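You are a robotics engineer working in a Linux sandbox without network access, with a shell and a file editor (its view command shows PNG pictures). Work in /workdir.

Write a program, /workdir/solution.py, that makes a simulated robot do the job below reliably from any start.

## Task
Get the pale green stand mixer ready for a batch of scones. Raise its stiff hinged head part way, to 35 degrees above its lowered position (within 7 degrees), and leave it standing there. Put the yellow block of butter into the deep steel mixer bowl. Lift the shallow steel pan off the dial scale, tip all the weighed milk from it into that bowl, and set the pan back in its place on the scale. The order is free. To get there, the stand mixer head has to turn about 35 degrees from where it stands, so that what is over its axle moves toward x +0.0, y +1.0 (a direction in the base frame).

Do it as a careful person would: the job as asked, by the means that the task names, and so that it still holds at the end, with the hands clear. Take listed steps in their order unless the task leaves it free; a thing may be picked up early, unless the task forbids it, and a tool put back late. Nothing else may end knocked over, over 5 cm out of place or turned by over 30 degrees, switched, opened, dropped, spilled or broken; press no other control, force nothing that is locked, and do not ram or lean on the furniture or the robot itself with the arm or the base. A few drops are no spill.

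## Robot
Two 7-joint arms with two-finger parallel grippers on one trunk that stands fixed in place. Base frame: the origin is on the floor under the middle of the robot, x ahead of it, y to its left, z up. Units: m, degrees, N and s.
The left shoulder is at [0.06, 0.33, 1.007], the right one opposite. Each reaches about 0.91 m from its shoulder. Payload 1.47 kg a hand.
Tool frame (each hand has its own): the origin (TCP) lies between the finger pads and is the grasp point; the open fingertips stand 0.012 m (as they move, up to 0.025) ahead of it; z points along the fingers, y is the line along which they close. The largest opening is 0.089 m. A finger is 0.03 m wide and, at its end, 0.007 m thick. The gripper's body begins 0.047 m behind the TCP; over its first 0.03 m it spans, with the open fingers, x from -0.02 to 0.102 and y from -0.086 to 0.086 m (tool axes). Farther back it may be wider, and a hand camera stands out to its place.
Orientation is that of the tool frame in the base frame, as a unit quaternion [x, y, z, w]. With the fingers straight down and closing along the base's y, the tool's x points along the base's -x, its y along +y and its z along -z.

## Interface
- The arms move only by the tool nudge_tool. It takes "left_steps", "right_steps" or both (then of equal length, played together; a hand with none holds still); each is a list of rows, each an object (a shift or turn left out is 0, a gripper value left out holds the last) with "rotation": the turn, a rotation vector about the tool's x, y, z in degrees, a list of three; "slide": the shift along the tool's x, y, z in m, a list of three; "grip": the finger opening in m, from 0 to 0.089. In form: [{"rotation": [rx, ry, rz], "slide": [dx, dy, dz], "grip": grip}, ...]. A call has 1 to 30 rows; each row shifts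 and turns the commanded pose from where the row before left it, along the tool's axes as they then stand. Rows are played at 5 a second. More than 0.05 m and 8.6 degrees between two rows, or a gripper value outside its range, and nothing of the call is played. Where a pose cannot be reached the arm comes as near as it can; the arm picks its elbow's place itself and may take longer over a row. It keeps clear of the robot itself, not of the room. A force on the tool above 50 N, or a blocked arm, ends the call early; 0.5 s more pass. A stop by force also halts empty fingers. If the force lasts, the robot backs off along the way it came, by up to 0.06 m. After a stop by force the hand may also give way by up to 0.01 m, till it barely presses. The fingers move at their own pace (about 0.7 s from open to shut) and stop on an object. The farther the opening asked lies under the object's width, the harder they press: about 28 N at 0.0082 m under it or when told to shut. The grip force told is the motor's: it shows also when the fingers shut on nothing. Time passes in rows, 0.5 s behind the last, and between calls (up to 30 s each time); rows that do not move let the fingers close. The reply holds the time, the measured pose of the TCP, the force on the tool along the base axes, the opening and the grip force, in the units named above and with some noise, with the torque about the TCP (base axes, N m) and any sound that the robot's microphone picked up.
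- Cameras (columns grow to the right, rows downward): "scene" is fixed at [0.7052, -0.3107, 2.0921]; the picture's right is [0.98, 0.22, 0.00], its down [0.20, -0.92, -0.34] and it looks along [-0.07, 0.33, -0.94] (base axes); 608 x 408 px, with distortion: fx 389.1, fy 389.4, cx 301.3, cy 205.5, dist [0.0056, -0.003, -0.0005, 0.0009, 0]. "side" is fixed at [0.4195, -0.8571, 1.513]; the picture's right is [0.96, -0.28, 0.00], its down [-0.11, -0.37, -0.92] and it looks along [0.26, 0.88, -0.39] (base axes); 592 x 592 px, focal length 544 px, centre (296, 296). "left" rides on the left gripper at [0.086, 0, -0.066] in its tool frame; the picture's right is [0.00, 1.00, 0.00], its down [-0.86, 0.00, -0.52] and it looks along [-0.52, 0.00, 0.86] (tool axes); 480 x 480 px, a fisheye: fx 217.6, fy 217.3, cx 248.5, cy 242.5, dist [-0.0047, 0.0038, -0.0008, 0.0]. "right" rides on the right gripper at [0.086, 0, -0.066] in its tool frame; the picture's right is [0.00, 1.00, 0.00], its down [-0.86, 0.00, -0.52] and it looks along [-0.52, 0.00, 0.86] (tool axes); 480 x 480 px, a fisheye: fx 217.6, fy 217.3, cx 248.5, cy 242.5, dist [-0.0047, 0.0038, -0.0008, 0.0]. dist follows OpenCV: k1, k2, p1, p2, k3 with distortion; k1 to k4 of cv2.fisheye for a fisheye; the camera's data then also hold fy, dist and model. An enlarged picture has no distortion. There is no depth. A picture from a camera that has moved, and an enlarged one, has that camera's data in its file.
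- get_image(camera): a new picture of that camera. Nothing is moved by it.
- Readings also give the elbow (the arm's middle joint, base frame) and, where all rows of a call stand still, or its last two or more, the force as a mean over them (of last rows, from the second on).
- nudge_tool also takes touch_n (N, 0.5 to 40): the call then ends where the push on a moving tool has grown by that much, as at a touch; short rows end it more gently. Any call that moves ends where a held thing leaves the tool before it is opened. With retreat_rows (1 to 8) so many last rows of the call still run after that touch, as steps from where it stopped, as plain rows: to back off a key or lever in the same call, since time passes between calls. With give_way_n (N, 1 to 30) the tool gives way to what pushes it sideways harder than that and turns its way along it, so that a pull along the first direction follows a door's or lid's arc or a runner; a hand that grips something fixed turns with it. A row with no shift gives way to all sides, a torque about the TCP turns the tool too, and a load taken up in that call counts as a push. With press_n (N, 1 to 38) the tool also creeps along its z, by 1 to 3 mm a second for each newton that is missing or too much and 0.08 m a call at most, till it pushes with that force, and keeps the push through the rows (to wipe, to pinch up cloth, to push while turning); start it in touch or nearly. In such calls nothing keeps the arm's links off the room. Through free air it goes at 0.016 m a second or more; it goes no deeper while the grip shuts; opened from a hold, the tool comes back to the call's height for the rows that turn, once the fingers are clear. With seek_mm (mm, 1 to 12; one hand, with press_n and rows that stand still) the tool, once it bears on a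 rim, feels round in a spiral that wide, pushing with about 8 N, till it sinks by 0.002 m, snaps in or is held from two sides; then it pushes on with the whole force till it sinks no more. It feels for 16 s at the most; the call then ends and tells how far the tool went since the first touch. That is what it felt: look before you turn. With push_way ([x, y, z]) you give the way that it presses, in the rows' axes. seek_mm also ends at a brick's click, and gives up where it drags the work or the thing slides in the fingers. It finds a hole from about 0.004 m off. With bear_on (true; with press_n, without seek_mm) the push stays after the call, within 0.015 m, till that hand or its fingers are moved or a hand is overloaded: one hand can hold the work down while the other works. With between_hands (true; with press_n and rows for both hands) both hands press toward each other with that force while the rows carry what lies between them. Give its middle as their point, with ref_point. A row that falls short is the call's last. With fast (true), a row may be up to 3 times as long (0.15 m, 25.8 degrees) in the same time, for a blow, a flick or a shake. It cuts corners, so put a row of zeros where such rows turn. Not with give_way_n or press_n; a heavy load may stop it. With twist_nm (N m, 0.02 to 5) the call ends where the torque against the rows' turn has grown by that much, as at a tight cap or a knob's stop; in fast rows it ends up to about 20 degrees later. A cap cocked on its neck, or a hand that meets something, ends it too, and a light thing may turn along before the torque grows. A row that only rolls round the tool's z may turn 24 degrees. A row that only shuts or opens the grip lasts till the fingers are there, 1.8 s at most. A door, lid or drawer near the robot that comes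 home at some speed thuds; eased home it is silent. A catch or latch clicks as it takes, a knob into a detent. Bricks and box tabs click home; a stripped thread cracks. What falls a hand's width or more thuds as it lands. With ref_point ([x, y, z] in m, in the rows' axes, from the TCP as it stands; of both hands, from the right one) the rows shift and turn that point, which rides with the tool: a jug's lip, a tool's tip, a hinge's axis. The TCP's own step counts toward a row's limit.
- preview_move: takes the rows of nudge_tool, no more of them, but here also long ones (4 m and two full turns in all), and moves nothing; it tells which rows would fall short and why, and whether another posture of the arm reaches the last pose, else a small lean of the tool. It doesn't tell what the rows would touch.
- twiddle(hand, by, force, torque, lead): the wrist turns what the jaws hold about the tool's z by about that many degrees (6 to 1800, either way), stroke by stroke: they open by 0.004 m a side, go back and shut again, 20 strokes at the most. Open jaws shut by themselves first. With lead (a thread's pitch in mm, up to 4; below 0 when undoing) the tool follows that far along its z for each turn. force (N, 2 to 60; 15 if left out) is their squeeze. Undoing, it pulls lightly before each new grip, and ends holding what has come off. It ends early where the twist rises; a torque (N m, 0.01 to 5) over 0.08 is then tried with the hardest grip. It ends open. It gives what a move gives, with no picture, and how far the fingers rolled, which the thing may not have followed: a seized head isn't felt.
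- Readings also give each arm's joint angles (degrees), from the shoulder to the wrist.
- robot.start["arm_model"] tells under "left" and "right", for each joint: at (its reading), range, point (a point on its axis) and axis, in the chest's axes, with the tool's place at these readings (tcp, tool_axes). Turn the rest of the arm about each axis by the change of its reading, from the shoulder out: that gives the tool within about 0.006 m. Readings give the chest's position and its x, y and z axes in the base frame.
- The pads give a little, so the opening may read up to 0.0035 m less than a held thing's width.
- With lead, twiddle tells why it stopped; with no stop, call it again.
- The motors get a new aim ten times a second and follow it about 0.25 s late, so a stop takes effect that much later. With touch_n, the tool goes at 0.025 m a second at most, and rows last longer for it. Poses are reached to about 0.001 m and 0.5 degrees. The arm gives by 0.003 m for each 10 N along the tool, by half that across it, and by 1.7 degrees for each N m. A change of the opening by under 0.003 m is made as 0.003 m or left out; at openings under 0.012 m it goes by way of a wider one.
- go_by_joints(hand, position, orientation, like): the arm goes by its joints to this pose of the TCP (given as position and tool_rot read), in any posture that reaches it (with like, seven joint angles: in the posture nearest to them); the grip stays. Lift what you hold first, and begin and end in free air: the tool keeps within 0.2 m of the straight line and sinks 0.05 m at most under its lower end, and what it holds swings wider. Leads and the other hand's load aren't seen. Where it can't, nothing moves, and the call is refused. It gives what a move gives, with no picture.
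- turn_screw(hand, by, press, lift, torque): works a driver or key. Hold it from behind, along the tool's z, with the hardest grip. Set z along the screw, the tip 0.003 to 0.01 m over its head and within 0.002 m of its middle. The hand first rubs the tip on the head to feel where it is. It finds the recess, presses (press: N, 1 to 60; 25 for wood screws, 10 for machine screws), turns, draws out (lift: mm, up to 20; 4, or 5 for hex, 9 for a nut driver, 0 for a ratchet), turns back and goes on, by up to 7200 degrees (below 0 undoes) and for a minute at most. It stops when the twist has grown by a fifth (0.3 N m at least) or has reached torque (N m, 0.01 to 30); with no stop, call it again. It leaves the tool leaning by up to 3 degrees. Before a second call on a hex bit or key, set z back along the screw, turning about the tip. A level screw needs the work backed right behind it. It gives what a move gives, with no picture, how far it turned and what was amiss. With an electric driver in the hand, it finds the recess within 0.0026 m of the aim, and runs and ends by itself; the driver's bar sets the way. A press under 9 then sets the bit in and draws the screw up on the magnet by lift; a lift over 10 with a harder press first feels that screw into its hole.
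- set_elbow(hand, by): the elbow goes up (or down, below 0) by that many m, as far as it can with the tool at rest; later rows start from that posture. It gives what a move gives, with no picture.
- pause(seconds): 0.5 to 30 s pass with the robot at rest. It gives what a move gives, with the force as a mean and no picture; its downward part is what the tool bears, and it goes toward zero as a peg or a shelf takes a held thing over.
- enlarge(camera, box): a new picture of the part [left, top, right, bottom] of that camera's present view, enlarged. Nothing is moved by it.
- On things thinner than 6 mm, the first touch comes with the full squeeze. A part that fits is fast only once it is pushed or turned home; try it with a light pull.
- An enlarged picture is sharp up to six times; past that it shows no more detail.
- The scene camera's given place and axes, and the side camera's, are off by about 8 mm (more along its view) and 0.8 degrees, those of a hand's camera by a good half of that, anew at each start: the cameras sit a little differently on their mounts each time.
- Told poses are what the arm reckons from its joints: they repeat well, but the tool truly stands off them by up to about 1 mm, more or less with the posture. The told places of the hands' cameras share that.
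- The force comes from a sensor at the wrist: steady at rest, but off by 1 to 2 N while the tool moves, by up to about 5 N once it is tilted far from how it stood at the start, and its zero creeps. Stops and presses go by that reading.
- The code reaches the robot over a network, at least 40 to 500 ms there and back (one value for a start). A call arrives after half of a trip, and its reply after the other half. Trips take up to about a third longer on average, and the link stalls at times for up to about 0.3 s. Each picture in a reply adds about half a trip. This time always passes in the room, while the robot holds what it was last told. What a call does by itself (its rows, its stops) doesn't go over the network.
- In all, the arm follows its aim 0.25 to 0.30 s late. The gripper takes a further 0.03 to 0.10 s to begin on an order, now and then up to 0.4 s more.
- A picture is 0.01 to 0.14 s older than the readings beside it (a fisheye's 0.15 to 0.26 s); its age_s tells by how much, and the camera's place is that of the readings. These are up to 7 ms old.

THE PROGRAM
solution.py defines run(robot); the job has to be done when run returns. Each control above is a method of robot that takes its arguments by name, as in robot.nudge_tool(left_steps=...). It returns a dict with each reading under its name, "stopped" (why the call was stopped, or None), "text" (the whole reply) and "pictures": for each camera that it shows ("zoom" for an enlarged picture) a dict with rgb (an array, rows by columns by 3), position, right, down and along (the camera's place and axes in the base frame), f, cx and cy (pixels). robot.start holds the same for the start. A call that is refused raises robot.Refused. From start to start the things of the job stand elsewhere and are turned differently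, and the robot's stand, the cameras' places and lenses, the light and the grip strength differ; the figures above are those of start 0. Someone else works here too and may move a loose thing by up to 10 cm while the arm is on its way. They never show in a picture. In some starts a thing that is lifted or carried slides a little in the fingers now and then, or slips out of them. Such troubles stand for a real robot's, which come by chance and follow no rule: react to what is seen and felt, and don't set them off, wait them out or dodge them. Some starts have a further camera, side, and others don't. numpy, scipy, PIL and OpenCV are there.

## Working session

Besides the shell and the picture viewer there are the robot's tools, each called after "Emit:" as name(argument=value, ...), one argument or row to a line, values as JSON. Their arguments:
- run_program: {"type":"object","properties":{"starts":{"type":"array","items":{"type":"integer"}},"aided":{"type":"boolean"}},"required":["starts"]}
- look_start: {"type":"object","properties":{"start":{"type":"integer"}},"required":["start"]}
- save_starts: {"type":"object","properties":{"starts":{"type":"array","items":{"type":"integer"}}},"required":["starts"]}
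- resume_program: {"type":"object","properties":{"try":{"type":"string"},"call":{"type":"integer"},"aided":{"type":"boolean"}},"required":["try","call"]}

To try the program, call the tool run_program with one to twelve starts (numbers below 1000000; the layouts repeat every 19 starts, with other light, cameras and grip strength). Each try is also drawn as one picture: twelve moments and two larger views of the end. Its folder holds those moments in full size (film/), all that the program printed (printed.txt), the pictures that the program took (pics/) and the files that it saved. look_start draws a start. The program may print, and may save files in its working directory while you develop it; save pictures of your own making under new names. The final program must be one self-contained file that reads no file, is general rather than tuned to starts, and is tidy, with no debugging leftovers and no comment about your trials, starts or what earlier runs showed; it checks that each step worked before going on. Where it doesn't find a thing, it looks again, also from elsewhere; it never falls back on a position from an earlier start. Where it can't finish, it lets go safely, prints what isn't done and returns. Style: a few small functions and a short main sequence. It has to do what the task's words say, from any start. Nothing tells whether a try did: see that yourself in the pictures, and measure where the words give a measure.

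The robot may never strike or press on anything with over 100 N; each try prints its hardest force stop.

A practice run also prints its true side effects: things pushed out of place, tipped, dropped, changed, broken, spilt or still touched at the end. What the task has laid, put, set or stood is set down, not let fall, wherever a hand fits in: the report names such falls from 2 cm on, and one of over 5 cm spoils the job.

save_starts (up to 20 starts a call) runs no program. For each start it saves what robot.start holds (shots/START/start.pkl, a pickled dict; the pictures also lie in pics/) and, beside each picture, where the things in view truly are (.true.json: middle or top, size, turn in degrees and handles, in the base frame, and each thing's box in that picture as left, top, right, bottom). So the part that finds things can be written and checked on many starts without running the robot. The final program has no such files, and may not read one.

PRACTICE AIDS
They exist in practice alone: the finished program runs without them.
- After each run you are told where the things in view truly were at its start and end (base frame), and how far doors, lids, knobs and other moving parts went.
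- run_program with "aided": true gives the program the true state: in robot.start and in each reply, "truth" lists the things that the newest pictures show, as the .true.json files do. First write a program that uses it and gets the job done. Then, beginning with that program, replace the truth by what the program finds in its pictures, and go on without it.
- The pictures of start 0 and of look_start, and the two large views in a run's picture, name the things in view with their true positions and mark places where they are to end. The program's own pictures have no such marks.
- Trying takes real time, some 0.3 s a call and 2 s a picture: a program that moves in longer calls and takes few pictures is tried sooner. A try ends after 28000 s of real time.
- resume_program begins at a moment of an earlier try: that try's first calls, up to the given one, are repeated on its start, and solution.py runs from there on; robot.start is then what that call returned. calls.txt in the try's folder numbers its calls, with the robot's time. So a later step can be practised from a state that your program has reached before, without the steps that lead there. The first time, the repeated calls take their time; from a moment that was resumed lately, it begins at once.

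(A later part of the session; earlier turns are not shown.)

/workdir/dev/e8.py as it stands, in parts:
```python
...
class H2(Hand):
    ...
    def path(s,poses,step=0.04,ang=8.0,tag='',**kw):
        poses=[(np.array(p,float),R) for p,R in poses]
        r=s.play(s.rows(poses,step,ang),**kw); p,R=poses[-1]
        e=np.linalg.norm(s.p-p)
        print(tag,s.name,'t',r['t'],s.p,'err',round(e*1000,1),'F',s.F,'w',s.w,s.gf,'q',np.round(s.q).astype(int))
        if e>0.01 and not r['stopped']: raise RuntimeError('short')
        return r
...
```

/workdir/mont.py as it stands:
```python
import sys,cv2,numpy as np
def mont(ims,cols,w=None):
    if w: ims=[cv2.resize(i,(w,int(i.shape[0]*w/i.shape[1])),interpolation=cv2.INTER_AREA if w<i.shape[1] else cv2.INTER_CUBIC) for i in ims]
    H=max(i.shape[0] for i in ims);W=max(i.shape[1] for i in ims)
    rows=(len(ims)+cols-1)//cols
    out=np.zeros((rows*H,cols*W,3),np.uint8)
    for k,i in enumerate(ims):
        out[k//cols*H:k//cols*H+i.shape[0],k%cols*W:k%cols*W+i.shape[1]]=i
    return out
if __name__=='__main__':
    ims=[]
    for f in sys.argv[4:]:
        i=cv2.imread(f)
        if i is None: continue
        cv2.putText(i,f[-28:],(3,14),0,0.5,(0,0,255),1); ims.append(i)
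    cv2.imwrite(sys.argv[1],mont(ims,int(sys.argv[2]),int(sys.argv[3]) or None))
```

```bash
cd /workdir; d=runs/$(ls runs | tail -1); echo $d; grep -E "EXP|TROUBLE|SHORT" $d/out.txt | cut -c8-160
```

```text
runs/034_start35
EXP pitch 44 s -12: w 6.3 6.3 F [-0.1, 0.2, 1.3] yaw -180.0 -180.0 tilt 1 [-1.  0.  0.] [0.872, -0.038, 1.147]
EXP pitch 42 s -8: w 6.3 6.3 F [1.6, 1.0, 2.3] yaw -180.0 180.0 tilt 0 [-2. -0. -2.] [0.87, -0.038, 1.147]
EXP pitch 40 s -4: w 6.3 6.3 F [0.8, 0.3, 2.8] yaw -180.0 -180.0 tilt 1 [-2. -1. -4.] [0.869, -0.038, 1.147]
EXP pitch 38 s 0: w 6.0 6.0 F [0.4, 0.2, 3.1] yaw 180.0 180.0 tilt 2 [-3.  0. -5.] [0.868, -0.039, 1.147]
EXP pitch 37 s 4: w 5.7 6.3 F [1.2, 0.1, 2.7] yaw 179.0 179.0 tilt 5 [ -3.  -0. -12.] [0.866, -0.04, 1.147]
EXP pitch 37 s 8: w 6.0 5.1 F [-0.3, 0.0, 5.2] yaw 180.0 180.0 tilt 5 [ -2.   0. -12.] [0.863, -0.041, 1.147]
EXP pitch 37 s 12: w 7.2 5.1 F [1.5, 0.4, 5.0] yaw 179.0 179.0 tilt 6 [ -2.   0. -15.] [0.86, -0.041, 1.147]
EXP pitch 37 s 16: w 9.3 6.3 F [1.5, 0.4, 4.6] yaw 179.0 179.0 tilt 7 [ -3.   0. -16.] [0.857, -0.041, 1.148]
```

```bash
cd /workdir; cat dev/sol.py
```

```text
"""Ready a stand mixer: raise its head, put the butter into the bowl, pour the milk in after it.

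The overhead camera finds each thing roughly; a hand's camera then fixes it from close by.
A spot is (x, y, z, yaw, pitch, roll) in m and degrees; a pose is a 4 x 4 matrix.
"""
from collections import namedtuple
from functools import partial

import cv2
import numpy as np
from scipy.spatial.transform import Rotation

UP = np.array([0.0, 0.0, 1.0])
SHOULDER = np.array([0.06, -0.33, 1.007])
LENS_PLACE = np.array([0.086, 0.0, -0.066])
LENS_AXES = np.array([[0, 1, 0], [-0.8561, 0, -0.5168], [-0.5168, 0, 0.8561]]).T

COUNTER = 0.9
BUTTER_SIZES = (0.1, 0.055, 0.036), (0.1, 0.036, 0.055), (0.055, 0.036, 0.1)  # flat, on its side, on its end
BOWL_RADIUS, PAN_RADIUS = 0.099, 0.1375
HINGE = np.array([0.301, 0.0, -0.055])  # from the handle of the lowered head
HEAD_ANGLE = 35

# Lab colours with their tolerances.
YELLOW = (75, 1, 45), (35, 10, 14)
PALE_GREEN = (75, -9, 17), (28, 6, 14)
GREY = (40, 0, 8), (30, 10, 16)
WHITE = (86, -1, 14), (25, 10, 18)


class Trouble(Exception):
    """A step did not work out."""


# ---------------------------------------------------------------- geometry

def turns(spots):
    return Rotation.from_euler("ZYX", spots[..., 3:], degrees=True).as_matrix()


def frame(x=0.0, y=0.0, z=0.0, yaw=0.0, pitch=0.0, roll=0.0):
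    pose = np.eye(4)
    pose[:3, :3], pose[:3, 3] = turns(np.array([x, y, z, yaw, pitch, roll], float)), (x, y, z)
    return pose


def spot_of(pose):
    return np.r_[pose[:3, 3], Rotation.from_matrix(pose[:3, :3]).as_euler("ZYX", degrees=True)]


def difference(start, end):
    """The shift and the turn (a rotation vector in degrees) from one pose to another, in the first one's axes."""
    step = np.linalg.inv(start) @ end
    return step[:3, 3], Rotation.from_matrix(step[:3, :3]).as_rotvec(degrees=True)


def between(start, end, part):
    shift, turn = difference(start, end)
    step = frame(*part * shift)
    step[:3, :3] = Rotation.from_rotvec(part * turn, degrees=True).as_matrix()
    return start @ step


def eased(count):
    part = np.arange(1, count + 1) / count
    return part - np.sin(2 * np.pi * part) / (2 * np.pi)


def bearing(spot):
    """The direction from the right shoulder to a spot, in degrees."""
    return np.degrees(np.arctan2(spot[1] - SHOULDER[1], spot[0] - SHOULDER[0]))


def from_above(x, y, z, yaw):
    """The right hand pointing down, leaning outward only as far as its reach demands."""
    out = bearing((x, y))
    for lean in range(45):
        pose = frame(x, y, z, out, -lean) @ frame(yaw=yaw - out, roll=180)
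        wrist = (np.linalg.inv(pose) @ [*SHOULDER, 1])[:3] + 0.247 * UP
        if np.hypot(wrist[2], np.hypot(*wrist[:2]) - 0.076) < 0.625:
            break
    return pose


def placed(points, spots):
    """A thing's points as they lie with the thing at each of the spots."""
    moved = points.reshape(-1, 3) @ turns(spots).transpose(0, 2, 1) + spots[:, None, :3]
    return moved.reshape(len(spots), *points.shape)


def strokes(ends, count=7):
    ends = np.array(ends, float)
    return np.linspace(ends[:, 0], ends[:, 1], count, axis=1)


def ring(radius, z=0.0, count=49):
    angle = np.linspace(0, 2 * np.pi, count)
    return np.stack([radius * np.cos(angle), radius * np.sin(angle), np.full(count, z)], 1)[None]


def unit(vectors):
    return vectors / np.linalg.norm(vectors, axis=-1, keepdims=True)


# ---------------------------------------------------------------- seeing

class View:
    """A picture that tells its colours and edges at points of the room."""

    def __init__(self, picture, lens_error=(0, 0, 0), origin=np.eye(4)):
        self.lens = picture
        self.axes = origin[:3, :3].T @ np.array([picture[axis] for axis in ("right", "down", "along")]).T
        self.eye = origin[:3, :3].T @ (picture["position"] - origin[:3, 3]) + self.axes @ lens_error
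        lab = cv2.cvtColor(np.float32(picture["rgb"]) / 255, cv2.COLOR_RGB2LAB)
        self.lab = cv2.GaussianBlur(lab, (0, 0), 0.8)
        dx, dy = (cv2.Sobel(self.lab, -1, *order, scale=1 / 8) for order in ((1, 0), (0, 1)))
        xx, yy, xy = (dx * dx).sum(2), (dy * dy).sum(2), (dx * dy).sum(2)
        edges = np.dstack([yy - xx, -2 * xy]) / (xx + yy + 4)[..., None]  # cos and sin of twice their direction
        self.edges = (cv2.GaussianBlur(edges, (0, 0), 0.8) + cv2.GaussianBlur(edges, (0, 0), 3)) / 2

    def pixels(self, points):
        x, y, z = np.moveaxis((points - self.eye) @ self.axes, -1, 0)
        lens, off_axis = self.lens, np.hypot(x, y) + 1e-9
        ray = np.arctan2(off_axis, z)
        if lens.get("model") != "fisheye":
            ray = np.tan(np.minimum(ray, 1.1))
        k1, k2 = lens.get("dist", (0, 0))[:2]
        scale = lens["f"] * ray * (1 + k1 * ray ** 2 + k2 * ray ** 4) / off_axis
        return np.float32(np.stack([lens["cx"] - 0.5 + scale * x, lens["cy"] - 0.5 + scale * y], -1))

    def colours(self, points):
        return cv2.remap(self.lab, self.pixels(points.reshape(len(points), -1, 3)), None, cv2.INTER_LINEAR)

    def likeness(self, points, colour):
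        """For each trial, how much its points show the colour: 0 to 1."""
        return np.exp(-(((self.colours(points) - np.float32(colour[0])) / np.float32(colour[1])) ** 2).sum(-1)).mean(1)

    def outline(self, lines):
        """For each trial, how well edges run along its lines: 0 to 1."""
        uv = self.pixels(lines)
        step = np.diff(uv, axis=2).reshape(len(uv), -1, 2)
        middle = (uv[:, :, 1:] + uv[:, :, :-1]).reshape(step.shape) / 2
        seen = cv2.remap(self.edges, middle, None, cv2.INTER_LINEAR)
        twice = 2 * np.arctan2(step[..., 1], step[..., 0])
        return (seen[..., 0] * np.cos(twice) + seen[..., 1] * np.sin(twice)).mean(1)


def search(score, centre, reach, count=20000):
    """The best-scoring numbers within reach of the centre, and their score."""
    random, reach = np.random.default_rng(0), np.array(reach, float)
    trials = centre + reach * random.uniform(-1, 1, (count, len(reach)))
    step = 1.5 * reach / count ** (1 / np.count_nonzero(reach))
    for _ in range(12):
        scores = score(trials)
        best = trials[np.argsort(-scores)[:20]]
        trials = np.r_[best, np.repeat(best, 20, 0) + step * random.normal(size=(400, len(reach)))]
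        trials, step = np.clip(trials, centre - reach, centre + reach), 0.72 * step
    return best[0], scores.max()


def fingers_score(view, errors, width):
    """How well the hand's own fingertips match if its camera is off its mount by these errors."""
    tip = np.sqrt(0.055 ** 2 - (width / 2 - 0.009) ** 2) - 0.030
    corners = np.array([[15, 7, -14], [15, 7, 0], [15, 0.8, 0], [-15, 0.8, 0], [-15, 0.8, -34]]) / 1000
    finger = strokes(np.stack([corners[:-1], corners[1:]], 1), 8) + [0, width / 2, tip]
    seen = (np.r_[finger, finger * [1, -1, 1]] - LENS_PLACE) @ LENS_AXES
    return view.outline(view.eye + (seen - errors[:, None, None]) @ view.axes.T)


def head_score(view, spots):
    """The lowered head from above: a pale green top with dark vents at its rear. Its origin is the handle."""
    vents = placed(strokes([[(x, -0.035, 0.06), (x, 0.035, 0.06)] for x in (0.24, 0.265, 0.29)]), spots)
    sides = placed(strokes([[(0.1, y, 0.058), (0.32, y, 0.058)] for y in (-0.058, 0.058)]), spots)
    top = placed(strokes([[(0.05, y, 0.06), (0.325, y, 0.06)] for y in (-0.048, 0.048)]), spots)
    ends = placed(strokes([[(x, -0.03, 0.06), (x, 0.03, 0.06)] for x in (0.05, 0.12, 0.21, 0.325)], 3), spots)
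    green = (view.likeness(top, PALE_GREEN) + view.likeness(ends, PALE_GREEN) - view.likeness(vents, PALE_GREEN)) / 2
    return (view.outline(vents) + view.outline(sides)) / 4 + green / 2


def handle_score(view, spots):
    """A bar on two legs, darker than what lies on both sides of it."""
    bar = [[(0, 0, 0), (0, y, 0)] for y in (-0.03, 0.03)] + [[(0.006, y, 0), (0.026, y, 0)] for y in (-0.035, 0.035)]
    middle = placed(strokes(bar), spots)
    across = unit(np.cross(np.gradient(middle, axis=2), middle - view.eye))
    edges = np.concatenate([middle + 0.0052 * across, middle - 0.0052 * across], 1)
    ends = placed(strokes([[(x, y, -0.002), (x, y, 0.002)] for x, y in ((0.002, -0.039), (0.027, 0.039))], 3), spots)
    left, dark, right = (view.colours(middle + gap * across)[..., 0] for gap in (-0.011, 0, 0.011))
    contrast = np.clip(1 - (dark + 1) / (np.minimum(left, right) + 1), 0, 0.5).mean(1)
    return 0.3 * view.outline(edges) + 0.2 * view.outline(ends) + contrast


def butter_score(size, view, spots):
    """A yellow block. A side that faces the camera is outlined at its foot, the others at their top."""
    half = np.array(size) / 2 - 0.0015
    corners = np.array([[1, 1, 0], [-1, 1, 0], [-1, -1, 0], [1, -1, 0], [1, 1, 0]]) * half
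    sides = placed(strokes(np.stack([corners[:-1], corners[1:]], 1), 11)[:, 1:-1], spots)
    outward = unit(sides[:, :, 4:5] - spots[:, None, None, :3])
    facing = np.sign((outward * (view.eye - sides[:, :, 4:5])).sum(-1, keepdims=True))
    edges = sides - facing * half[2] * UP
    inside, outside = (view.likeness(edges[:, :, ::2] + gap * outward, YELLOW) for gap in (-0.008, 0.008))
    return (view.outline(edges) + inside - outside) / 2


def bowl_score(view, spots):
    """A rim round a grey wall."""
    wall = placed(ring(0.085, -0.01, 13), spots)
    grey = view.likeness(wall, GREY) - view.likeness(wall, WHITE)
    return 0.75 * view.outline(placed(ring(BOWL_RADIUS), spots)) + grey / 4


def pan_score(view, spots):
    """A rim round a light floor."""
    floor = placed(ring(0.06, -0.03, 13), spots)
    return 0.75 * view.outline(placed(ring(PAN_RADIUS), spots)) + view.likeness(floor, WHITE) / 4


# Of each thing: its height, its least and greatest yaw, how far from a guess to seek it, and the score that it needs.
Thing = namedtuple("Thing", "name score height yaws reach least size", defaults=[None])
HEAD = Thing("mixer head", head_score, COUNTER + 0.287, (45, 135), None, 0.55)
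HANDLE = Thing("handle", handle_score, HEAD.height, HEAD.yaws, (0.06, 0.06, 0.005, 0, 0, 0), 0.53)
BOWL = Thing("bowl", bowl_score, COUNTER + 0.15, (0, 0), (0.14, 0.14, 0, 0, 0, 0), 0.38)
PAN = Thing("pan", pan_score, COUNTER + 0.268, (0, 0), (0.06, 0.06, 0.01, 0, 0, 0), 0.28)
BLOCKS = [Thing("butter", partial(butter_score, size), COUNTER + size[2] / 2, (-100, 100), (0.12, 0.12, 0, 25, 0, 0),
                0.33, size) for size in BUTTER_SIZES]


def find(view, thing, guess, reach=None):
    """The spot of a thing near a guess, or None."""
    spot, score = search(partial(thing.score, view), guess, reach or thing.reach)
    return spot if score > thing.least else None


def agree(seen, spot):
    return seen is not None and np.linalg.norm(seen[:3] - spot[:3]) < 0.015 and abs(seen[3] - spot[3]) < 6


# ---------------------------------------------------------------- moving

class Hand:
    """One arm with its fingers and its camera."""

    def __init__(self, robot, side):
        self.robot, self.side, self.finger_views = robot, side, []
        self.note(robot.start)
        self.home = self.pose
        self.calibrate(robot.start["pictures"][side])

    def note(self, reply):
        self.pose = frame(*reply[self.side + "_position"])
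        self.pose[:3, :3] = Rotation.from_quat(reply[self.side + "_tool_rot"]).as_matrix()
        self.width, self.squeeze = reply[self.side + "_width"], reply[self.side + "_gripper_force"]
        self.load = -reply[self.side + "_contact_force"][2]

    @property
    def holding(self):
        return self.squeeze > 1.2 and self.width > 0.003

    def calibrate(self, picture):
        """Work out how far the camera sits off its mount from where it shows the fingers."""
        def score(errors):
            return sum(fingers_score(view, errors, width) for view, width in self.finger_views)

        self.finger_views.append((View(picture), self.width))
        self.lens_error, _ = search(score, 0, (0.018, 0.018, 0.03), 8000)

    def rest(self, seconds=0.5):
        self.note(self.robot.pause(seconds=seconds))

    def look(self, origin=np.eye(4)):
        self.rest()
        picture = self.robot.get_image(camera=self.side)["pictures"][self.side]
        if len(self.finger_views) < 3 and self.squeeze < 1:
            self.calibrate(picture)
        return View(picture, self.lens_error, origin)

    def play(self, rows, **limits):
        reply = self.robot.nudge_tool(**{self.side + "_steps": rows}, **limits)
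        self.note(reply)
        return reply["stopped"]

    def grip(self, width):
        self.play([{"grip": float(width)}, {}, {}])

    def rows(self, poses):
        way = [self.pose]
        for end in poses:
            shift, turn = difference(way[-1], end)
            count = int(max(np.linalg.norm(shift) / 0.045, np.linalg.norm(turn) / 8.4)) + 1
            way += [between(way[-1], end, (row + 1) / count) for row in range(count)]
        steps = [difference(start, end) for start, end in zip(way, way[1:])]
        return [{"slide": shift.tolist(), "rotation": turn.tolist()} for shift, turn in steps]

    def move(self, *poses, **limits):
        """Go through the poses. With touch_n, tell whether a touch ended the move."""
        rows = self.rows(poses)
        for first in range(0, len(rows), 30):
            stopped = self.play(rows[first:first + 30], **limits)
            if stopped and not limits:
                raise Trouble(stopped)
            if stopped:
                return True
        shift, turn = difference(self.pose, poses[-1])
        if np.linalg.norm(shift) > 0.01 or np.linalg.norm(turn) > 4:
            raise Trouble(f"the {self.side} arm cannot reach that far")
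        return False

    def glide(self, end):
        """Go straight to a pose, starting and stopping gently."""
        shift, turn = difference(self.pose, end)
        count = min(30, int(max(np.linalg.norm(shift) / 0.02, np.linalg.norm(turn) / 5)) + 6)
        self.move(*[between(self.pose, end, part) for part in eased(count)])


STANDBY = from_above(0.42, -0.3, 1.2, 30)
LOOKOUTS = {
    "left": (frame(0.47, 0.33, 1.45, pitch=135), frame(0.45, 0.2, 1.47, pitch=130)),
    "right": (from_above(0.33, -0.4, 1.25, 90), from_above(0.5, -0.15, 1.25, 30), STANDBY),
}


def views(hand):
    """The overhead view; then more, with the hand out of its way and looking too."""
    yield View(hand.robot.get_image(camera="scene")["pictures"]["scene"])
    for lookout in LOOKOUTS[hand.side]:
        hand.glide(lookout)
        yield View(hand.robot.get_image(camera="scene")["pictures"]["scene"])
        yield hand.look()


def scan(view, thing):
    """The likeliest spot of a thing all over the counter, and its score."""
    middle = np.array([0.65, 0, thing.height, np.mean(thing.yaws), 0, 0])
    return search(partial(thing.score, view), middle, (0.4, 0.6, 0, np.ptp(thing.yaws) / 2, 0, 0), 32000)


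def locate(hand, *shapes):
    """The spot of a thing, in the first of its shapes that fits about as well as any."""
    for view in views(hand):
        fits = [scan(view, shape) for shape in shapes]
        least = max(0.45, shapes[0].least, *(score - 0.15 for _, score in fits))
        for spot, score in fits:
            if score > least:
                return spot
    raise Trouble(f"the {shapes[0].name} is nowhere to be seen")


def home_in(hand, thing, spot, approach, gaps):
    """Close in on a thing, fixing its spot anew at each gap. Back off and start over if it has moved."""
    for _ in range(5):
        hand.glide(approach(spot, gaps[0]))
        guess, spot = spot, find(hand.look(), thing, spot)
        if spot is None:
            raise Trouble(f"the {thing.name} is not where it was")
        if not agree(spot, guess):
            continue
        for gap in gaps[1:]:
            seen = None if hand.move(approach(spot, gap), touch_n=5) else find(hand.look(), thing, spot)
            if not agree(seen, spot):
                break
            spot = seen
        else:
            return spot
    raise Trouble(f"the {thing.name} cannot be approached")


# ---------------------------------------------------------------- the mixer head

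HANDLE_GRIP = frame(-0.009, 0.013, 0, -145, 0, -90)
HANDLE_CLEAR = frame(0.045, 0, -0.065)


def swung(handle, angle):
    """The handle's pose with the head raised by an angle."""
    return frame(*handle) @ frame(*HINGE, pitch=angle) @ frame(*-HINGE)


def before_handle(handle, gap):
    return frame(z=gap / 2) @ frame(*handle) @ HANDLE_GRIP @ frame(z=-gap)


def swing_head(hand, handle, angle):
    """Take the handle loosely between the fingers and swing it from its angle to the wanted one."""
    sweep = HEAD_ANGLE - angle + np.sign(HEAD_ANGLE - angle)  # one degree takes up the play
    hand.glide(swung(handle, angle) @ HANDLE_GRIP @ frame(z=-0.06))
    try:
        if hand.move(swung(handle, angle) @ HANDLE_GRIP, touch_n=8):
            raise Trouble("the fingers do not get round the handle")
        hand.grip(0.02)
        hand.move(*[swung(handle, angle + part * sweep) @ HANDLE_GRIP for part in eased(24)])
    finally:
        hand.grip(0.05)
        hand.glide(hand.pose @ frame(z=-0.06))


def head_angle(hand, handle):
    """The angle at which the hand's camera shows the handle; 0 if it is out of sight, below the hand."""
    angles = np.arange(-2, 52, 0.25)
    scores = handle_score(hand.look(), np.array([spot_of(swung(handle, angle)) for angle in angles]))
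    return angles[scores.argmax()] if scores.max() > 0.45 else 0.0


def raise_head(hand):
    try:
        handle, angle = locate(hand, HEAD), 0.0
    finally:
        hand.glide(hand.home)
    hand.grip(0.05)
    hand.glide(before_handle(handle, 0.13) @ HANDLE_CLEAR)
    try:
        handle = home_in(hand, HANDLE, handle, before_handle, (0.13,))
        for _ in range(3):
            swing_head(hand, handle, angle)
            angle = head_angle(hand, handle)
            if abs(angle - HEAD_ANGLE) < 3:
                return
        raise Trouble(f"the head stands at {angle:.0f} degrees")
    finally:
        hand.glide(hand.pose @ frame(z=-0.075) @ HANDLE_CLEAR)
        hand.glide(hand.home)


# ---------------------------------------------------------------- the butter

def over_butter(butter, gap):
    """Near the block's top. A hand that has to lean stays higher, to keep its lower finger off the counter."""
    x, y, z = (frame(*butter) @ [-0.01, 0, max(0.009, butter[2] - COUNTER - 0.025), 1])[:3]
    pose = from_above(x, y, z + gap, butter[3])
    return frame(z=0.035 * np.hypot(*pose[:2, 2])) @ pose


def over_bowl(bowl, gap):
    """Set back from the bowl's axis, so that the camera fits in too."""
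    x, y, z = (frame(*bowl[:3], bearing(bowl)) @ [-0.023, 0, 0, 1])[:3]
    return from_above(x, y, z + gap, bearing(bowl))


def roomier_way(butter, bowl, pan):
    """Of the two ways round that the hand can take the butter, the one with room for its camera."""
    def merit(yaw):
        camera = (frame(*butter[:3], yaw) @ [0.095, 0, 0, 1])[:2]
        room = min(np.linalg.norm(camera - bowl[:2]) - 0.14, np.linalg.norm(camera - pan[:2]) - 0.15, 0.04)
        return room - abs(yaw - 30) / 10000

    return max((yaw for yaw in butter[3] + np.arange(-360, 361, 180) if abs(yaw - 30) < 140), key=merit)


def rise(hand):
    x, y, z, yaw = spot_of(hand.pose)[:4]
    if z < 1.14:
        hand.move(*[from_above(x, y, z + part * (1.15 - z), yaw) for part in eased(14)])


def pinch_softly(hand, width):
    """Butter dents: close in the smallest steps that the fingers make, the last one from a light touch."""
    for _ in range(5):
        for opening in width - 0.004 + 0.0031 * np.arange(4, -1, -1):
            hand.grip(opening)
        first = hand.squeeze
        hand.rest()
        if (first + hand.squeeze) / 2 > 2.7:
            return
        width = hand.width + hand.squeeze / 1600  # butter gives about 1 mm for 1.6 N
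    raise Trouble("the fingers do not find the butter")


def lift_butter(hand, block, butter):
    """Pinch the butter, lift it and see that it has not sagged toward the fingertips."""
    pinch_softly(hand, block.size[1])
    seat = np.linalg.inv(hand.pose) @ frame(*butter)
    rise(hand)
    expected = spot_of(hand.pose @ seat)
    seen = find(hand.look(), block, expected, (0.01, 0.01, 0.035, 0, 0, 0))
    if not hand.holding or (seen is not None and seen[2] < expected[2] - 0.014):
        raise Trouble("the butter slips from the fingers")


def set_down(hand, approach, spot, lowest):
    """Lower what the hand holds until it is borne, and tell at which gap."""
    level = approach(spot, 0)[2, 3]
    hand.move(*[approach(spot, gap) for gap in np.linspace(hand.pose[2, 3] - level, lowest, 8)[1:]], touch_n=3)
    return hand.pose[2, 3] - level


def lay_in_bowl(hand, block, bowl):
    """Let go only where the butter is borne deep in the bowl."""
    for _ in range(3):
        bowl = home_in(hand, BOWL, bowl, over_bowl, (0.11, 0.045))
        if set_down(hand, over_bowl, bowl, -0.12) < block.size[2] / 2 - 0.078:
            hand.grip(0.066)
            rise(hand)
            return bowl
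        rise(hand)
    raise Trouble("the way into the bowl is blocked")


def put_butter(hand):
    """Move the butter into the bowl; if that fails, set it back on the counter."""
    bowl, pan, butter = locate(hand, BOWL), locate(hand, PAN), locate(hand, *BLOCKS)
    if np.linalg.norm(butter[:2] - bowl[:2]) < 0.07:
        return
    block = min(BLOCKS, key=lambda block: abs(block.height - butter[2]))
    butter[3] = roomier_way(butter, bowl, pan)
    hand.glide(STANDBY)
    hand.grip(0.089)
    try:
        butter = home_in(hand, block, butter, over_butter, (0.19, 0.04, 0))
        lift_butter(hand, block, butter)
        floor = lay_in_bowl(hand, block, bowl) - [0, 0, 0.11, 0, 0, 0]
        view = hand.look()
        if all(find(view, block, floor, (0.05, 0.05, 0.02, 90, 0, 0)) is None for block in BLOCKS):
            raise Trouble("the butter is not seen in the bowl")
    finally:
        rise(hand)
        if hand.holding:
            hand.glide(over_butter(butter, 0.19))
            set_down(hand, over_butter, butter, -0.003)
            hand.grip(0.075)
            rise(hand)
        hand.glide(STANDBY)


# ---------------------------------------------------------------- the milk

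PAN_SIDE = 13  # the direction from the pinch to the middle of the pan
PAN_GRIP = frame(x=-0.1345, pitch=47.5) @ frame(x=0.01, yaw=90, roll=90)
POUR_WAY, POUR_TILT = 85, 68
LIP = frame(yaw=55) @ frame(x=PAN_RADIUS)


def before_pan(pan, gap):
    return frame(z=1.75 * max(gap - 0.06, 0)) @ frame(*pan) @ PAN_GRIP @ frame(z=-gap)


def pouring(bowl, tilt):
    """The pan's pose with its lip over the middle of the bowl; the lip sinks as the pan tilts."""
    height = np.interp(tilt, (0, 10, 35), (0.15, 0.06, 0.018))
    return frame(*bowl[:2], bowl[2] + height, POUR_WAY) @ frame(x=-0.005, pitch=tilt) @ np.linalg.inv(LIP)


def tilt_of(pose):
    return np.degrees(np.arccos(min(pose[2, 2], 1)))


def grip_on_pan(hand):
    """The hand's pose as seen from the pan, which may have slid in the fingers."""
    def middles(slides):
        return np.c_[slides[:, :3] + pinch - turns(slides) @ pinch, slides[:, 3:]]

    view, pinch = hand.look(hand.pose @ np.linalg.inv(PAN_GRIP)), PAN_GRIP[:3, 3]
    if not hand.holding:
        raise Trouble("the pan is not in the hand")
    slide, score = search(lambda slides: pan_score(view, middles(slides)), 0, (0.003, 0, 0.006, 18, 12, 18), 30000)
    return np.linalg.inv(frame(*middles(slide[None])[0])) @ PAN_GRIP if score > PAN.least else PAN_GRIP


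def find_place(hand):
    """Where the pan stands on the scale, turned so that the hand takes it from the robot's side."""
    pan = locate(hand, PAN)
    pan[3] = PAN_SIDE
    hand.grip(0.04)
    return home_in(hand, PAN, pan, before_pan, (0.1, 0.06))


def take_pan(hand, place):
    home_in(hand, PAN, place, before_pan, (0.1, 0.06, 0))
    for width in (0.025, 0.018, 0.013, 0):
        hand.grip(width)
    hand.glide(frame(z=0.04) @ hand.pose)


def hover(hand, place):
    """Hold the pan level over its place; tell the grip on it."""
    grip = grip_on_pan(hand)
    hand.glide(frame(z=0.04) @ frame(*place) @ grip)
    hand.rest()
    return grip


def leave_pan(hand, place):
    """Set the pan down if the hand has it, let go and draw the hand back."""
    if hand.holding:
        hand.move(frame(z=-0.012) @ frame(*place) @ hover(hand, place), touch_n=3)
    hand.grip(0.04)
    hand.glide(hand.pose @ frame(z=-0.06))
    hand.glide(before_pan(place, 0.06))


def tip_pan(hand, bowl):
    grip = grip_on_pan(hand)
    bowl = home_in(hand, BOWL, bowl, lambda bowl, gap: frame(0.05, 0.03, gap) @ pouring(bowl, 0) @ grip, (0.13,))
    grip = grip_on_pan(hand)
    hand.glide(pouring(bowl, 10) @ grip)
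    try:
        hand.move(*[pouring(bowl, 10 + part * (POUR_TILT - 10)) @ grip for part in eased(30)])
        grip = grip_on_pan(hand)
        if tilt_of(hand.pose @ np.linalg.inv(grip)) < POUR_TILT - 5:
            hand.glide(pouring(bowl, POUR_TILT) @ grip)
        hand.rest(2)
    finally:
        tilt = tilt_of(hand.pose @ np.linalg.inv(grip))
        hand.move(*[pouring(bowl, (1 - part) * tilt) @ grip for part in eased(20)])


def pour_milk(hand, place):
    hand.glide(STANDBY)
    bowl = locate(hand, BOWL)
    try:
        take_pan(hand, place)
        hand.rest()
        full = hand.load
        tip_pan(hand, bowl)
        hover(hand, place)
        if full - hand.load < 0.2:
            raise Trouble("the pan has not become lighter")
    except Trouble:
        leave_pan(hand, place)
        raise


def return_pan(hand, place):
    try:
        if not hand.holding:
            take_pan(hand, place)
    finally:
        leave_pan(hand, place)
    if not agree(find(hand.look(), PAN, place), place):
        raise Trouble("the pan does not sit in its place")


# ---------------------------------------------------------------- the job

def attempt(name, step, hand, *more):
    """Try a step a few times, and say so if it does not work out."""
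    for _ in range(4):
        try:
            return step(hand, *more)
        except (Trouble, hand.robot.Refused) as trouble:
            why = trouble
    print(f"Not done: {name} ({why})")


def run(robot):
    left, right = Hand(robot, "left"), Hand(robot, "right")
    attempt("raising the mixer head", raise_head, left)
    attempt("putting the butter into the bowl", put_butter, right)
    place = attempt("finding the pan to pour the milk from", find_place, right)
    if place is not None:
        attempt("pouring the milk into the bowl", pour_milk, right, place)
        attempt("setting the pan back on the scale", return_pan, right, place)
    attempt("taking the hand away", Hand.glide, right, STANDBY)
```

```bash
cd /workdir; cat dev/tail.py; echo ------; cat dev/x5.py; echo ------; cat dev/x7.py; echo -----; cat dev/rep.sh; cat dev/show.py; ls runs | tail -40
```

```text
# ---- development logging
import builtins, pickle, sys, traceback
OUT = open('out.txt', 'w'); LOG = []; NOW = dict(truth={}, t=0)
np.set_printoptions(precision=3, suppress=True, linewidth=200)
def say(*a): builtins.print('%6.1f' % NOW['t'], *a, file=OUT, flush=True)
def print(*a): say('PRINT', *a); builtins.print(*a)
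def caller(): return '<'.join(f.name for f in traceback.extract_stack()[::-1] if f.name in STEPS)[:60]
STEPS = {k for k, v in list(globals().items()) if callable(v) and getattr(v, '__module__', 0) == __name__} - {'run', 'attempt', 'search', 'say', 'caller', 'print'}
class Spy:
    def __init__(s, robot): s.robot = robot; s.start = robot.start; s.Refused = robot.Refused; s.last = {}; s.see(robot.start)
    def see(s, r):
        NOW['t'] = r.get('t', NOW['t'])
        if 'right_position' in r: NOW['r'] = r
        for t in r.get('truth', []):
            n = t['name']; NOW['truth'][n] = t
            if n in ('butter', 'mixer bowl', 'scale pan', 'stand mixer') and 'right_position' in r:
                c = np.array(t['centre']); p = np.array(r['right_position']); held = r['right_gripper_force'] > 1.2 and np.linalg.norm(c - p) < (0.17 if n == 'scale pan' else .06) and n in ('butter', 'scale pan')
                v = (c - p) @ Rotation.from_quat(r['right_tool_rot']).as_matrix() if held else c
                if n in s.last and s.last[n][0] == held and np.linalg.norm(v - s.last[n][1]) > 0.004: say('  **', n, 'in hand' if held else 'world', s.last[n][1], '->', v, 'yaw', t['yaw'], 'tilt', t.get('tilt'), 'tcp', p)
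                s.last[n] = held, v
    def __getattr__(s, name):
        def call(**kw):
            r = getattr(s.robot, name)(**kw); s.see(r)
            if name == 'nudge_tool':
                h = 'left' if 'left_steps' in kw else 'right'; rows = kw[h + '_steps']
                say('  ', caller(), len(rows), rows[0].get('grip', ''), 'at', r[h + '_position'], 'F', r[h + '_contact_force'], 'w', r[h + '_width'], r[h + '_gripper_force'], 'q', np.round(r[h + '_joint angles']).astype(int).tolist(), r['stopped'] or '', 'SHORT' * ('short' in r['text']), [l for l in r['text'].split('\n') if 'sound' in l or 'heard' in l] or '')
            if name == 'get_image': LOG.append(dict(tag=caller(), cam=r['pictures'][kw['camera']], truth=dict(NOW['truth']), r={k: v for k, v in NOW['r'].items() if k not in ('pictures', 'truth', 'text')}, t=NOW['t']))
            return r
        return call
def true_spot(name):
    T = NOW['truth']
    try:
        if name in ('mixer head', 'handle'):
            h = T['stand mixer head']; b = np.cross(h['axis'], UP); return np.r_[h['handles'][0], np.degrees(np.arctan2(b[1], b[0]))]
        t = T[{'butter': 'butter', 'bowl': 'mixer bowl', 'pan': 'scale pan'}[name]]; c = np.array(t['centre']); a = np.radians(t['yaw'])
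        if name == 'bowl': return np.r_[c + [-.0185 * np.cos(a), -.0185 * np.sin(a), .075], 0]
        return np.r_[c + [0, 0, .021 * (name == 'pan')], t['yaw']]
    except KeyError: return np.zeros(4)
_search = search
def search(score, centre, reach, *a):
    x, sc = _search(score, centre, reach, *a); f = sys._getframe(1); thing = f.f_locals.get('thing')
    if thing:
        e = (x[:4] - true_spot(thing.name)) * [1000, 1000, 1000, 1]; e[3] = (e[3] + 90) % 180 - 90 if thing.name not in ('pan', 'bowl') else 0
        say('SEE', caller(), thing.name, x, 'err', e.round(1), 'score %.2f' % sc)
    else: say('FIT', f.f_code.co_name, x * ([1000] * 3 + [1] * (len(x) - 3)), 'score %.2f' % sc, NOW['truth'].get('scale pan', {}).get('tilt'))
    if LOG: LOG[-1].setdefault('fits', []).append((thing and thing.name, x, sc))
    return x, sc
def _init(s, *a): Exception.__init__(s, *a); say('TROUBLE', caller(), *a)
Trouble.__init__ = _init
_ha = head_angle
def head_angle(h, s):
    a = _ha(h, s); say('SEE head angle', a, 'true', NOW['truth'].get('stand mixer head', {}).get('now')); return a
_run = run
def run(robot):
    try: _run(Spy(robot))
    except Exception: say(traceback.format_exc()); raise
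    finally: pickle.dump(LOG, open('log.pkl', 'wb'))
------
PAN_GRIP = frame(-0.1345, 0, 0, pitch=PITCH) @ frame(yaw=90, roll=90) @ frame(z=DEPTH)
def run(robot):
    hand = Hand(robot, "right")
    pan = locate(hand, PAN); pan[3] = 13; hand.grip(0.04)
    place = home_in(hand, PAN, pan, before_pan, (0.1, 0.06))
    bowl = locate(hand, BOWL)
    def inhand():
        hand.look(); t = NOW['truth']['scale pan']
        return (np.array(t['centre']) - hand.pose[:3, 3]) @ hand.pose[:3, :3] * 1e3, t['tilt'], hand.width * 1e3, hand.load
    for k in range(6):
        t = NOW['truth']['scale pan']; here = np.r_[t['centre'][:2], 1.168, (t['yaw'] + 13 + 360) % 360 - 180, 0, 0]
        hand.glide(before_pan(here, 0.03)); hand.move(before_pan(here, 0))
        for width in (0.025, 0.018, 0.013, 0): hand.grip(width)
        say('EXP take w %.1f' % (hand.width * 1e3))
        hand.glide(frame(z=0.04) @ hand.pose); a = inhand(); say('EXP   lift', a[0].round(0), '%d %.1f %.1f' % a[1:])
        for j in range(4):
            hand.glide((frame(0.05, 0.03, 0.13) @ pouring(bowl, 0) if j % 2 == 0 else frame(z=.04) @ frame(*place)) @ PAN_GRIP)
            b = inhand()
            if np.linalg.norm(b[0] - a[0]) > 3: say('EXP   SLIDE', j, b[0].round(0), '%d %.1f %.1f' % b[1:]); break
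        leave_pan(hand, place); hand.look()
        say('EXP needle', NOW['truth'].get('dial scale needle', {}).get('now'))
------
def run(robot):
    hand = Hand(robot, "right")
    place = find_place(hand)
    def trial(pitch, s, rel=12.9):
        hand.look(); t = NOW['truth']['scale pan']; c = np.array(t['centre']) + [0, 0, .021]
        az = (rel + t['yaw'] + 180 + 180) % 360 - 180
        g = frame(*c, az) @ frame(-0.1189, 0, -0.0208, pitch=pitch) @ frame(yaw=90, roll=90) @ frame(z=s)
        if hand.move(g @ frame(z=-0.02), g, touch_n=2):
            say('EXP pitch %d s %.0f touched' % (pitch, s * 1e3), (difference(g, hand.pose)[0] * 1e3).round(1), NOW['r']['right_contact_force']); hand.move(g @ frame(z=-0.03)); return
        for w in (0.025, 0.018, 0.013, 0): hand.grip(w)
        w0 = hand.width; F = NOW['r']['right_contact_force']
        hand.move(frame(z=0.02) @ hand.pose); hand.look(); u = NOW['truth']['scale pan']; w1 = hand.width
        say('EXP pitch %d s %.0f: w %.1f %.1f' % (pitch, s * 1e3, w0 * 1e3, w1 * 1e3), 'F', F, 'yaw', t['yaw'], u['yaw'], 'tilt', u['tilt'], np.round((np.array(u['centre']) - t['centre'] - (hand.pose - g)[:3, 3]) * 1e3), t['centre'])
        hand.move(g @ frame(z=0), touch_n=3); hand.grip(0.035)
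    for s in (-0.012, -0.008, -0.004, 0, 0.004, 0.008, 0.012, 0.016):
        trial(np.interp(s, (-0.014, 0.004), (45, 37)), s)
    hand.glide(hand.pose @ frame(z=-0.07))
-----
#!/bin/bash
# brief report of dev runs
for d in runs/$1_start*; do echo "== $d"; grep -E "PRINT|\*\*|SHORT|TROUBLE|Traceback|sound|head angle" $d/out.txt | cut -c1-${2:-170}; done
for d in runs/$1_start*; do echo -n "$d: "; grep -E "  pinch_softly" $d/out.txt | sed -E 's/.* 3 (0\.0[0-9]{2,3}).* w ([0-9.]+) ([0-9.]+) q[^]]*\] *(stopped)?.*/\1>\2,\3\4/' | awk -F'>' '$1<0.0542' | tr '\n' ' '; echo; done
python3 - $1 <<'P'
import sys,glob,re,collections
for d in sorted(glob.glob(f'runs/{sys.argv[1]}_start*')):
    m=collections.OrderedDict()
    for l in open(d+'/out.txt'):
        g=re.search(r'SEE (\S+) (mixer head|\w+) \[.*err \[(.*)\] score (\S+)',l)
        if g:
            k=('L' if 'locate' in g[1] else 'h')+g[2][:3]; e=[float(x) for x in g[3].split()]
            a=m.setdefault(k,[9,0]); a[0]=min(a[0],float(g[4])); a[1]=max(a[1],(e[0]**2+e[1]**2)**.5)
    print(d[9:],' '.join('%s %.2f/%.0f'%(k,*v) for k,v in m.items()))
P
import sys,pickle,cv2,numpy as np,glob
sys.path.insert(0,'/workdir')
from mont import mont
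def load(run): return pickle.load(open(f'/workdir/runs/{run}/log.pkl','rb'))
if __name__=='__main__':
    ims=[]
    for run in sys.argv[1].split(','):
        for i,e in enumerate(load(run)):
            if any((k.isdigit() and int(k)==i) or (not k.isdigit() and k in e['tag']) for k in sys.argv[2].split(',')):
                im=e['cam']['rgb'][:,:,::-1].copy(); cv2.putText(im,f"{run[4:]} {i} {e['t']:.0f} {e['tag']}",(3,14),0,0.5,(0,0,255),1); ims.append(im)
    cv2.imwrite('/workdir/v/a.png',mont(ims,int(sys.argv[3]),int(sys.argv[4])))
023_start1
023_start32
026_start1
026_start11
026_start28
026_start31
026_start32
026_start46
026_start76
026_start9
027_start28
028_start28
029_start28
030_start28
031_start28
032_start100
032_start101
032_start102
032_start103
032_start104
032_start105
032_start106
032_start107
032_start108
032_start109
032_start110
032_start111
033_start112
033_start113
033_start114
033_start115
033_start116
033_start117
033_start118
033_start119
033_start120
033_start121
033_start122
033_start123
034_start35
```

```bash
cd /workdir; ls runs/033_start113 runs/033_start113/film; cat runs/033_start113/printed.txt; wc -l runs/033_start113/calls.txt; sed -n 1,200p runs/033_start113/calls.txt | cut -c1-150 | head -150
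```

```text
runs/033_start113:
calls.txt
film
film.png
pics
printed.txt
solution.py

runs/033_start113/film:
00_0s.png
01_26s.png
02_56s.png
03_89s.png
04_115s.png
05_124s.png
06_158s.png
07_180s.png
08_225s.png
09_281s.png
10_329s.png
11_404s.png
Not done: putting the butter into the bowl (the butter cannot be approached)
185 runs/033_start113/calls.txt
1 0.4 s get_image
2 3.1 s nudge_tool
3 4.9 s nudge_tool
4 11.7 s nudge_tool
5 13.7 s nudge_tool
6 16.3 s nudge_tool
7 17.6 s pause
8 17.8 s get_image
9 20.9 s nudge_tool
10 22.2 s pause
11 22.4 s get_image
12 26.2 s nudge_tool
13 29.4 s nudge_tool
14 31.2 s nudge_tool
15 36.8 s nudge_tool
16 39.0 s nudge_tool
17 41.6 s nudge_tool
18 42.9 s pause
19 43.1 s get_image
20 46.8 s nudge_tool
21 53.6 s nudge_tool
22 56.0 s nudge_tool
23 56.2 s get_image
24 57.1 s get_image
25 58.0 s get_image
26 66.2 s nudge_tool
27 68.6 s nudge_tool
28 70.0 s nudge_tool
29 74.4 s nudge_tool
30 75.7 s pause
31 75.9 s get_image
32 83.3 s nudge_tool
33 84.5 s pause
34 84.8 s get_image
35 88.8 s nudge_tool
36 90.1 s pause
37 90.4 s get_image
38 93.2 s nudge_tool
39 94.5 s pause
40 94.7 s get_image
41 98.7 s nudge_tool
42 101.2 s nudge_tool
43 102.4 s pause
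44 102.7 s get_image
45 106.6 s nudge_tool
46 109.0 s nudge_tool
47 110.3 s pause
48 110.5 s get_image
49 114.5 s nudge_tool
50 118.2 s nudge_tool
51 122.4 s nudge_tool
52 122.6 s get_image
53 123.5 s get_image
54 124.3 s get_image
55 127.8 s nudge_tool
56 129.2 s nudge_tool
57 133.4 s nudge_tool
58 134.7 s pause
59 134.9 s get_image
60 139.0 s nudge_tool
61 141.4 s nudge_tool
62 142.6 s pause
63 142.9 s get_image
64 146.9 s nudge_tool
65 149.3 s nudge_tool
66 150.6 s pause
67 150.8 s get_image
68 154.8 s nudge_tool
69 157.2 s nudge_tool
70 158.4 s pause
71 158.7 s get_image
72 162.5 s nudge_tool
73 164.9 s nudge_tool
74 166.2 s pause
75 166.4 s get_image
76 170.4 s nudge_tool
77 174.0 s nudge_tool
78 178.2 s nudge_tool
79 178.4 s get_image
80 179.3 s get_image
81 180.0 s get_image
82 183.3 s nudge_tool
83 184.7 s nudge_tool
84 188.9 s nudge_tool
85 190.2 s pause
86 190.4 s get_image
87 194.3 s nudge_tool
88 196.7 s nudge_tool
89 198.0 s pause
90 198.2 s get_image
91 202.1 s nudge_tool
92 204.5 s nudge_tool
93 205.7 s pause
94 206.0 s get_image
95 209.8 s nudge_tool
96 212.2 s nudge_tool
97 213.5 s pause
98 213.7 s get_image
99 217.7 s nudge_tool
100 220.1 s nudge_tool
101 221.3 s pause
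102 221.6 s get_image
103 225.5 s nudge_tool
104 229.1 s nudge_tool
105 233.3 s nudge_tool
106 233.6 s get_image
107 234.4 s get_image
108 235.2 s get_image
109 238.5 s nudge_tool
110 239.9 s nudge_tool
111 244.1 s nudge_tool
112 245.3 s pause
113 245.6 s get_image
114 249.6 s nudge_tool
115 252.0 s nudge_tool
116 253.2 s pause
117 253.5 s get_image
118 257.4 s nudge_tool
119 259.9 s nudge_tool
120 261.1 s pause
121 261.4 s get_image
122 265.3 s nudge_tool
123 267.7 s nudge_tool
124 268.9 s pause
125 269.2 s get_image
126 273.0 s nudge_tool
127 275.4 s nudge_tool
128 276.7 s pause
129 276.9 s get_image
130 280.9 s nudge_tool
131 284.5 s nudge_tool
132 288.7 s nudge_tool
133 289.0 s get_image
134 291.3 s nudge_tool
135 296.7 s nudge_tool
136 298.0 s pause
137 298.2 s get_image
138 303.4 s nudge_tool
139 304.7 s pause
140 304.9 s get_image
141 310.9 s nudge_tool
142 311.2 s get_image
143 317.1 s nudge_tool
144 318.3 s pause
145 318.6 s get_image
146 323.7 s nudge_tool
147 325.0 s pause
148 325.2 s get_image
149 329.0 s nudge_tool
150 330.2 s pause
```

```bash
cd /workdir; cat dev/pics.py; ls runs/033_start113/pics | head -150 | tr '\n' ' '
```

```text
import sys,glob,cv2,os
sys.path.insert(0,'/workdir')
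from mont import mont
ims=[]
for spec in sys.argv[3:]:
    run,a,b=spec.split(':'); T={l.split()[0]:l.split()[1] for l in open(f'/workdir/runs/{run}/calls.txt')}
    for f in sorted(glob.glob(f'/workdir/runs/{run}/pics/*_right.png')):
        n=int(os.path.basename(f)[:3]); t=float(T.get(str(n),0))
        if float(a)<=t<=float(b):
            im=cv2.imread(f); cv2.putText(im,f'{run[9:]} #{n} {t:.0f}s',(3,16),0,0.6,(0,0,255),2); ims.append(im)
cv2.imwrite('/workdir/v/a.png',mont(ims,int(sys.argv[1]),int(sys.argv[2]))); print(len(ims))
000_left.json 000_left.png 000_right.json 000_right.png 000_scene.json 000_scene.png 000_side.json 000_side.png 001_scene.json 001_scene.png 010_left.json 010_left.png 013_left.json 013_left.png 024_left.json 024_left.png 029_scene.json 029_scene.png 030_scene.json 030_scene.png 031_scene.json 031_scene.png 039_right.json 039_right.png 043_right.json 043_right.png 047_right.json 047_right.png 051_right.json 051_right.png 056_right.json 056_right.png 061_right.json 061_right.png 067_scene.json 067_scene.png 068_scene.json 068_scene.png 069_scene.json 069_scene.png 075_right.json 075_right.png 080_right.json 080_right.png 085_right.json 085_right.png 090_right.json 090_right.png 094_right.json 094_right.png 099_scene.json 099_scene.png 100_scene.json 100_scene.png 101_scene.json 101_scene.png 107_right.json 107_right.png 111_right.json 111_right.png 116_right.json 116_right.png 121_right.json 121_right.png 125_right.json 125_right.png 130_scene.json 130_scene.png 131_scene.json 131_scene.png 132_scene.json 132_scene.png 137_right.json 137_right.png 142_right.json 142_right.png 146_right.json 146_right.png 151_right.json 151_right.png 155_right.json 155_right.png 160_scene.json 160_scene.png 164_right.json 164_right.png 168_right.json 168_right.png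 170_scene.json 170_scene.png 173_right.json 173_right.png 176_right.json 176_right.png 180_right.json 180_right.png 188_right.json 188_right.png 192_right.json 192_right.png 194_right.json 194_right.png 198_right.json 198_right.png 203_right.json 203_right.png 207_right.json 207_right.png 216_right.json 216_right.png 
```

```bash
cd /workdir; python3 - <<'P'
import cv2,sys
sys.path.insert(0,'.')
from mont import mont
ims=[]
for n in '029_scene 039_right 043_right 047_right 051_right 056_right 061_right 067_scene 075_right 080_right 085_right 090_right'.split():
    im=cv2.imread(f'runs/033_start113/pics/{n}.png'); cv2.putText(im,n,(3,16),0,.6,(0,0,255),2); ims.append(im)
cv2.imwrite('v/a.png',mont(ims,4,420))
P
```

```text
(no output)
```

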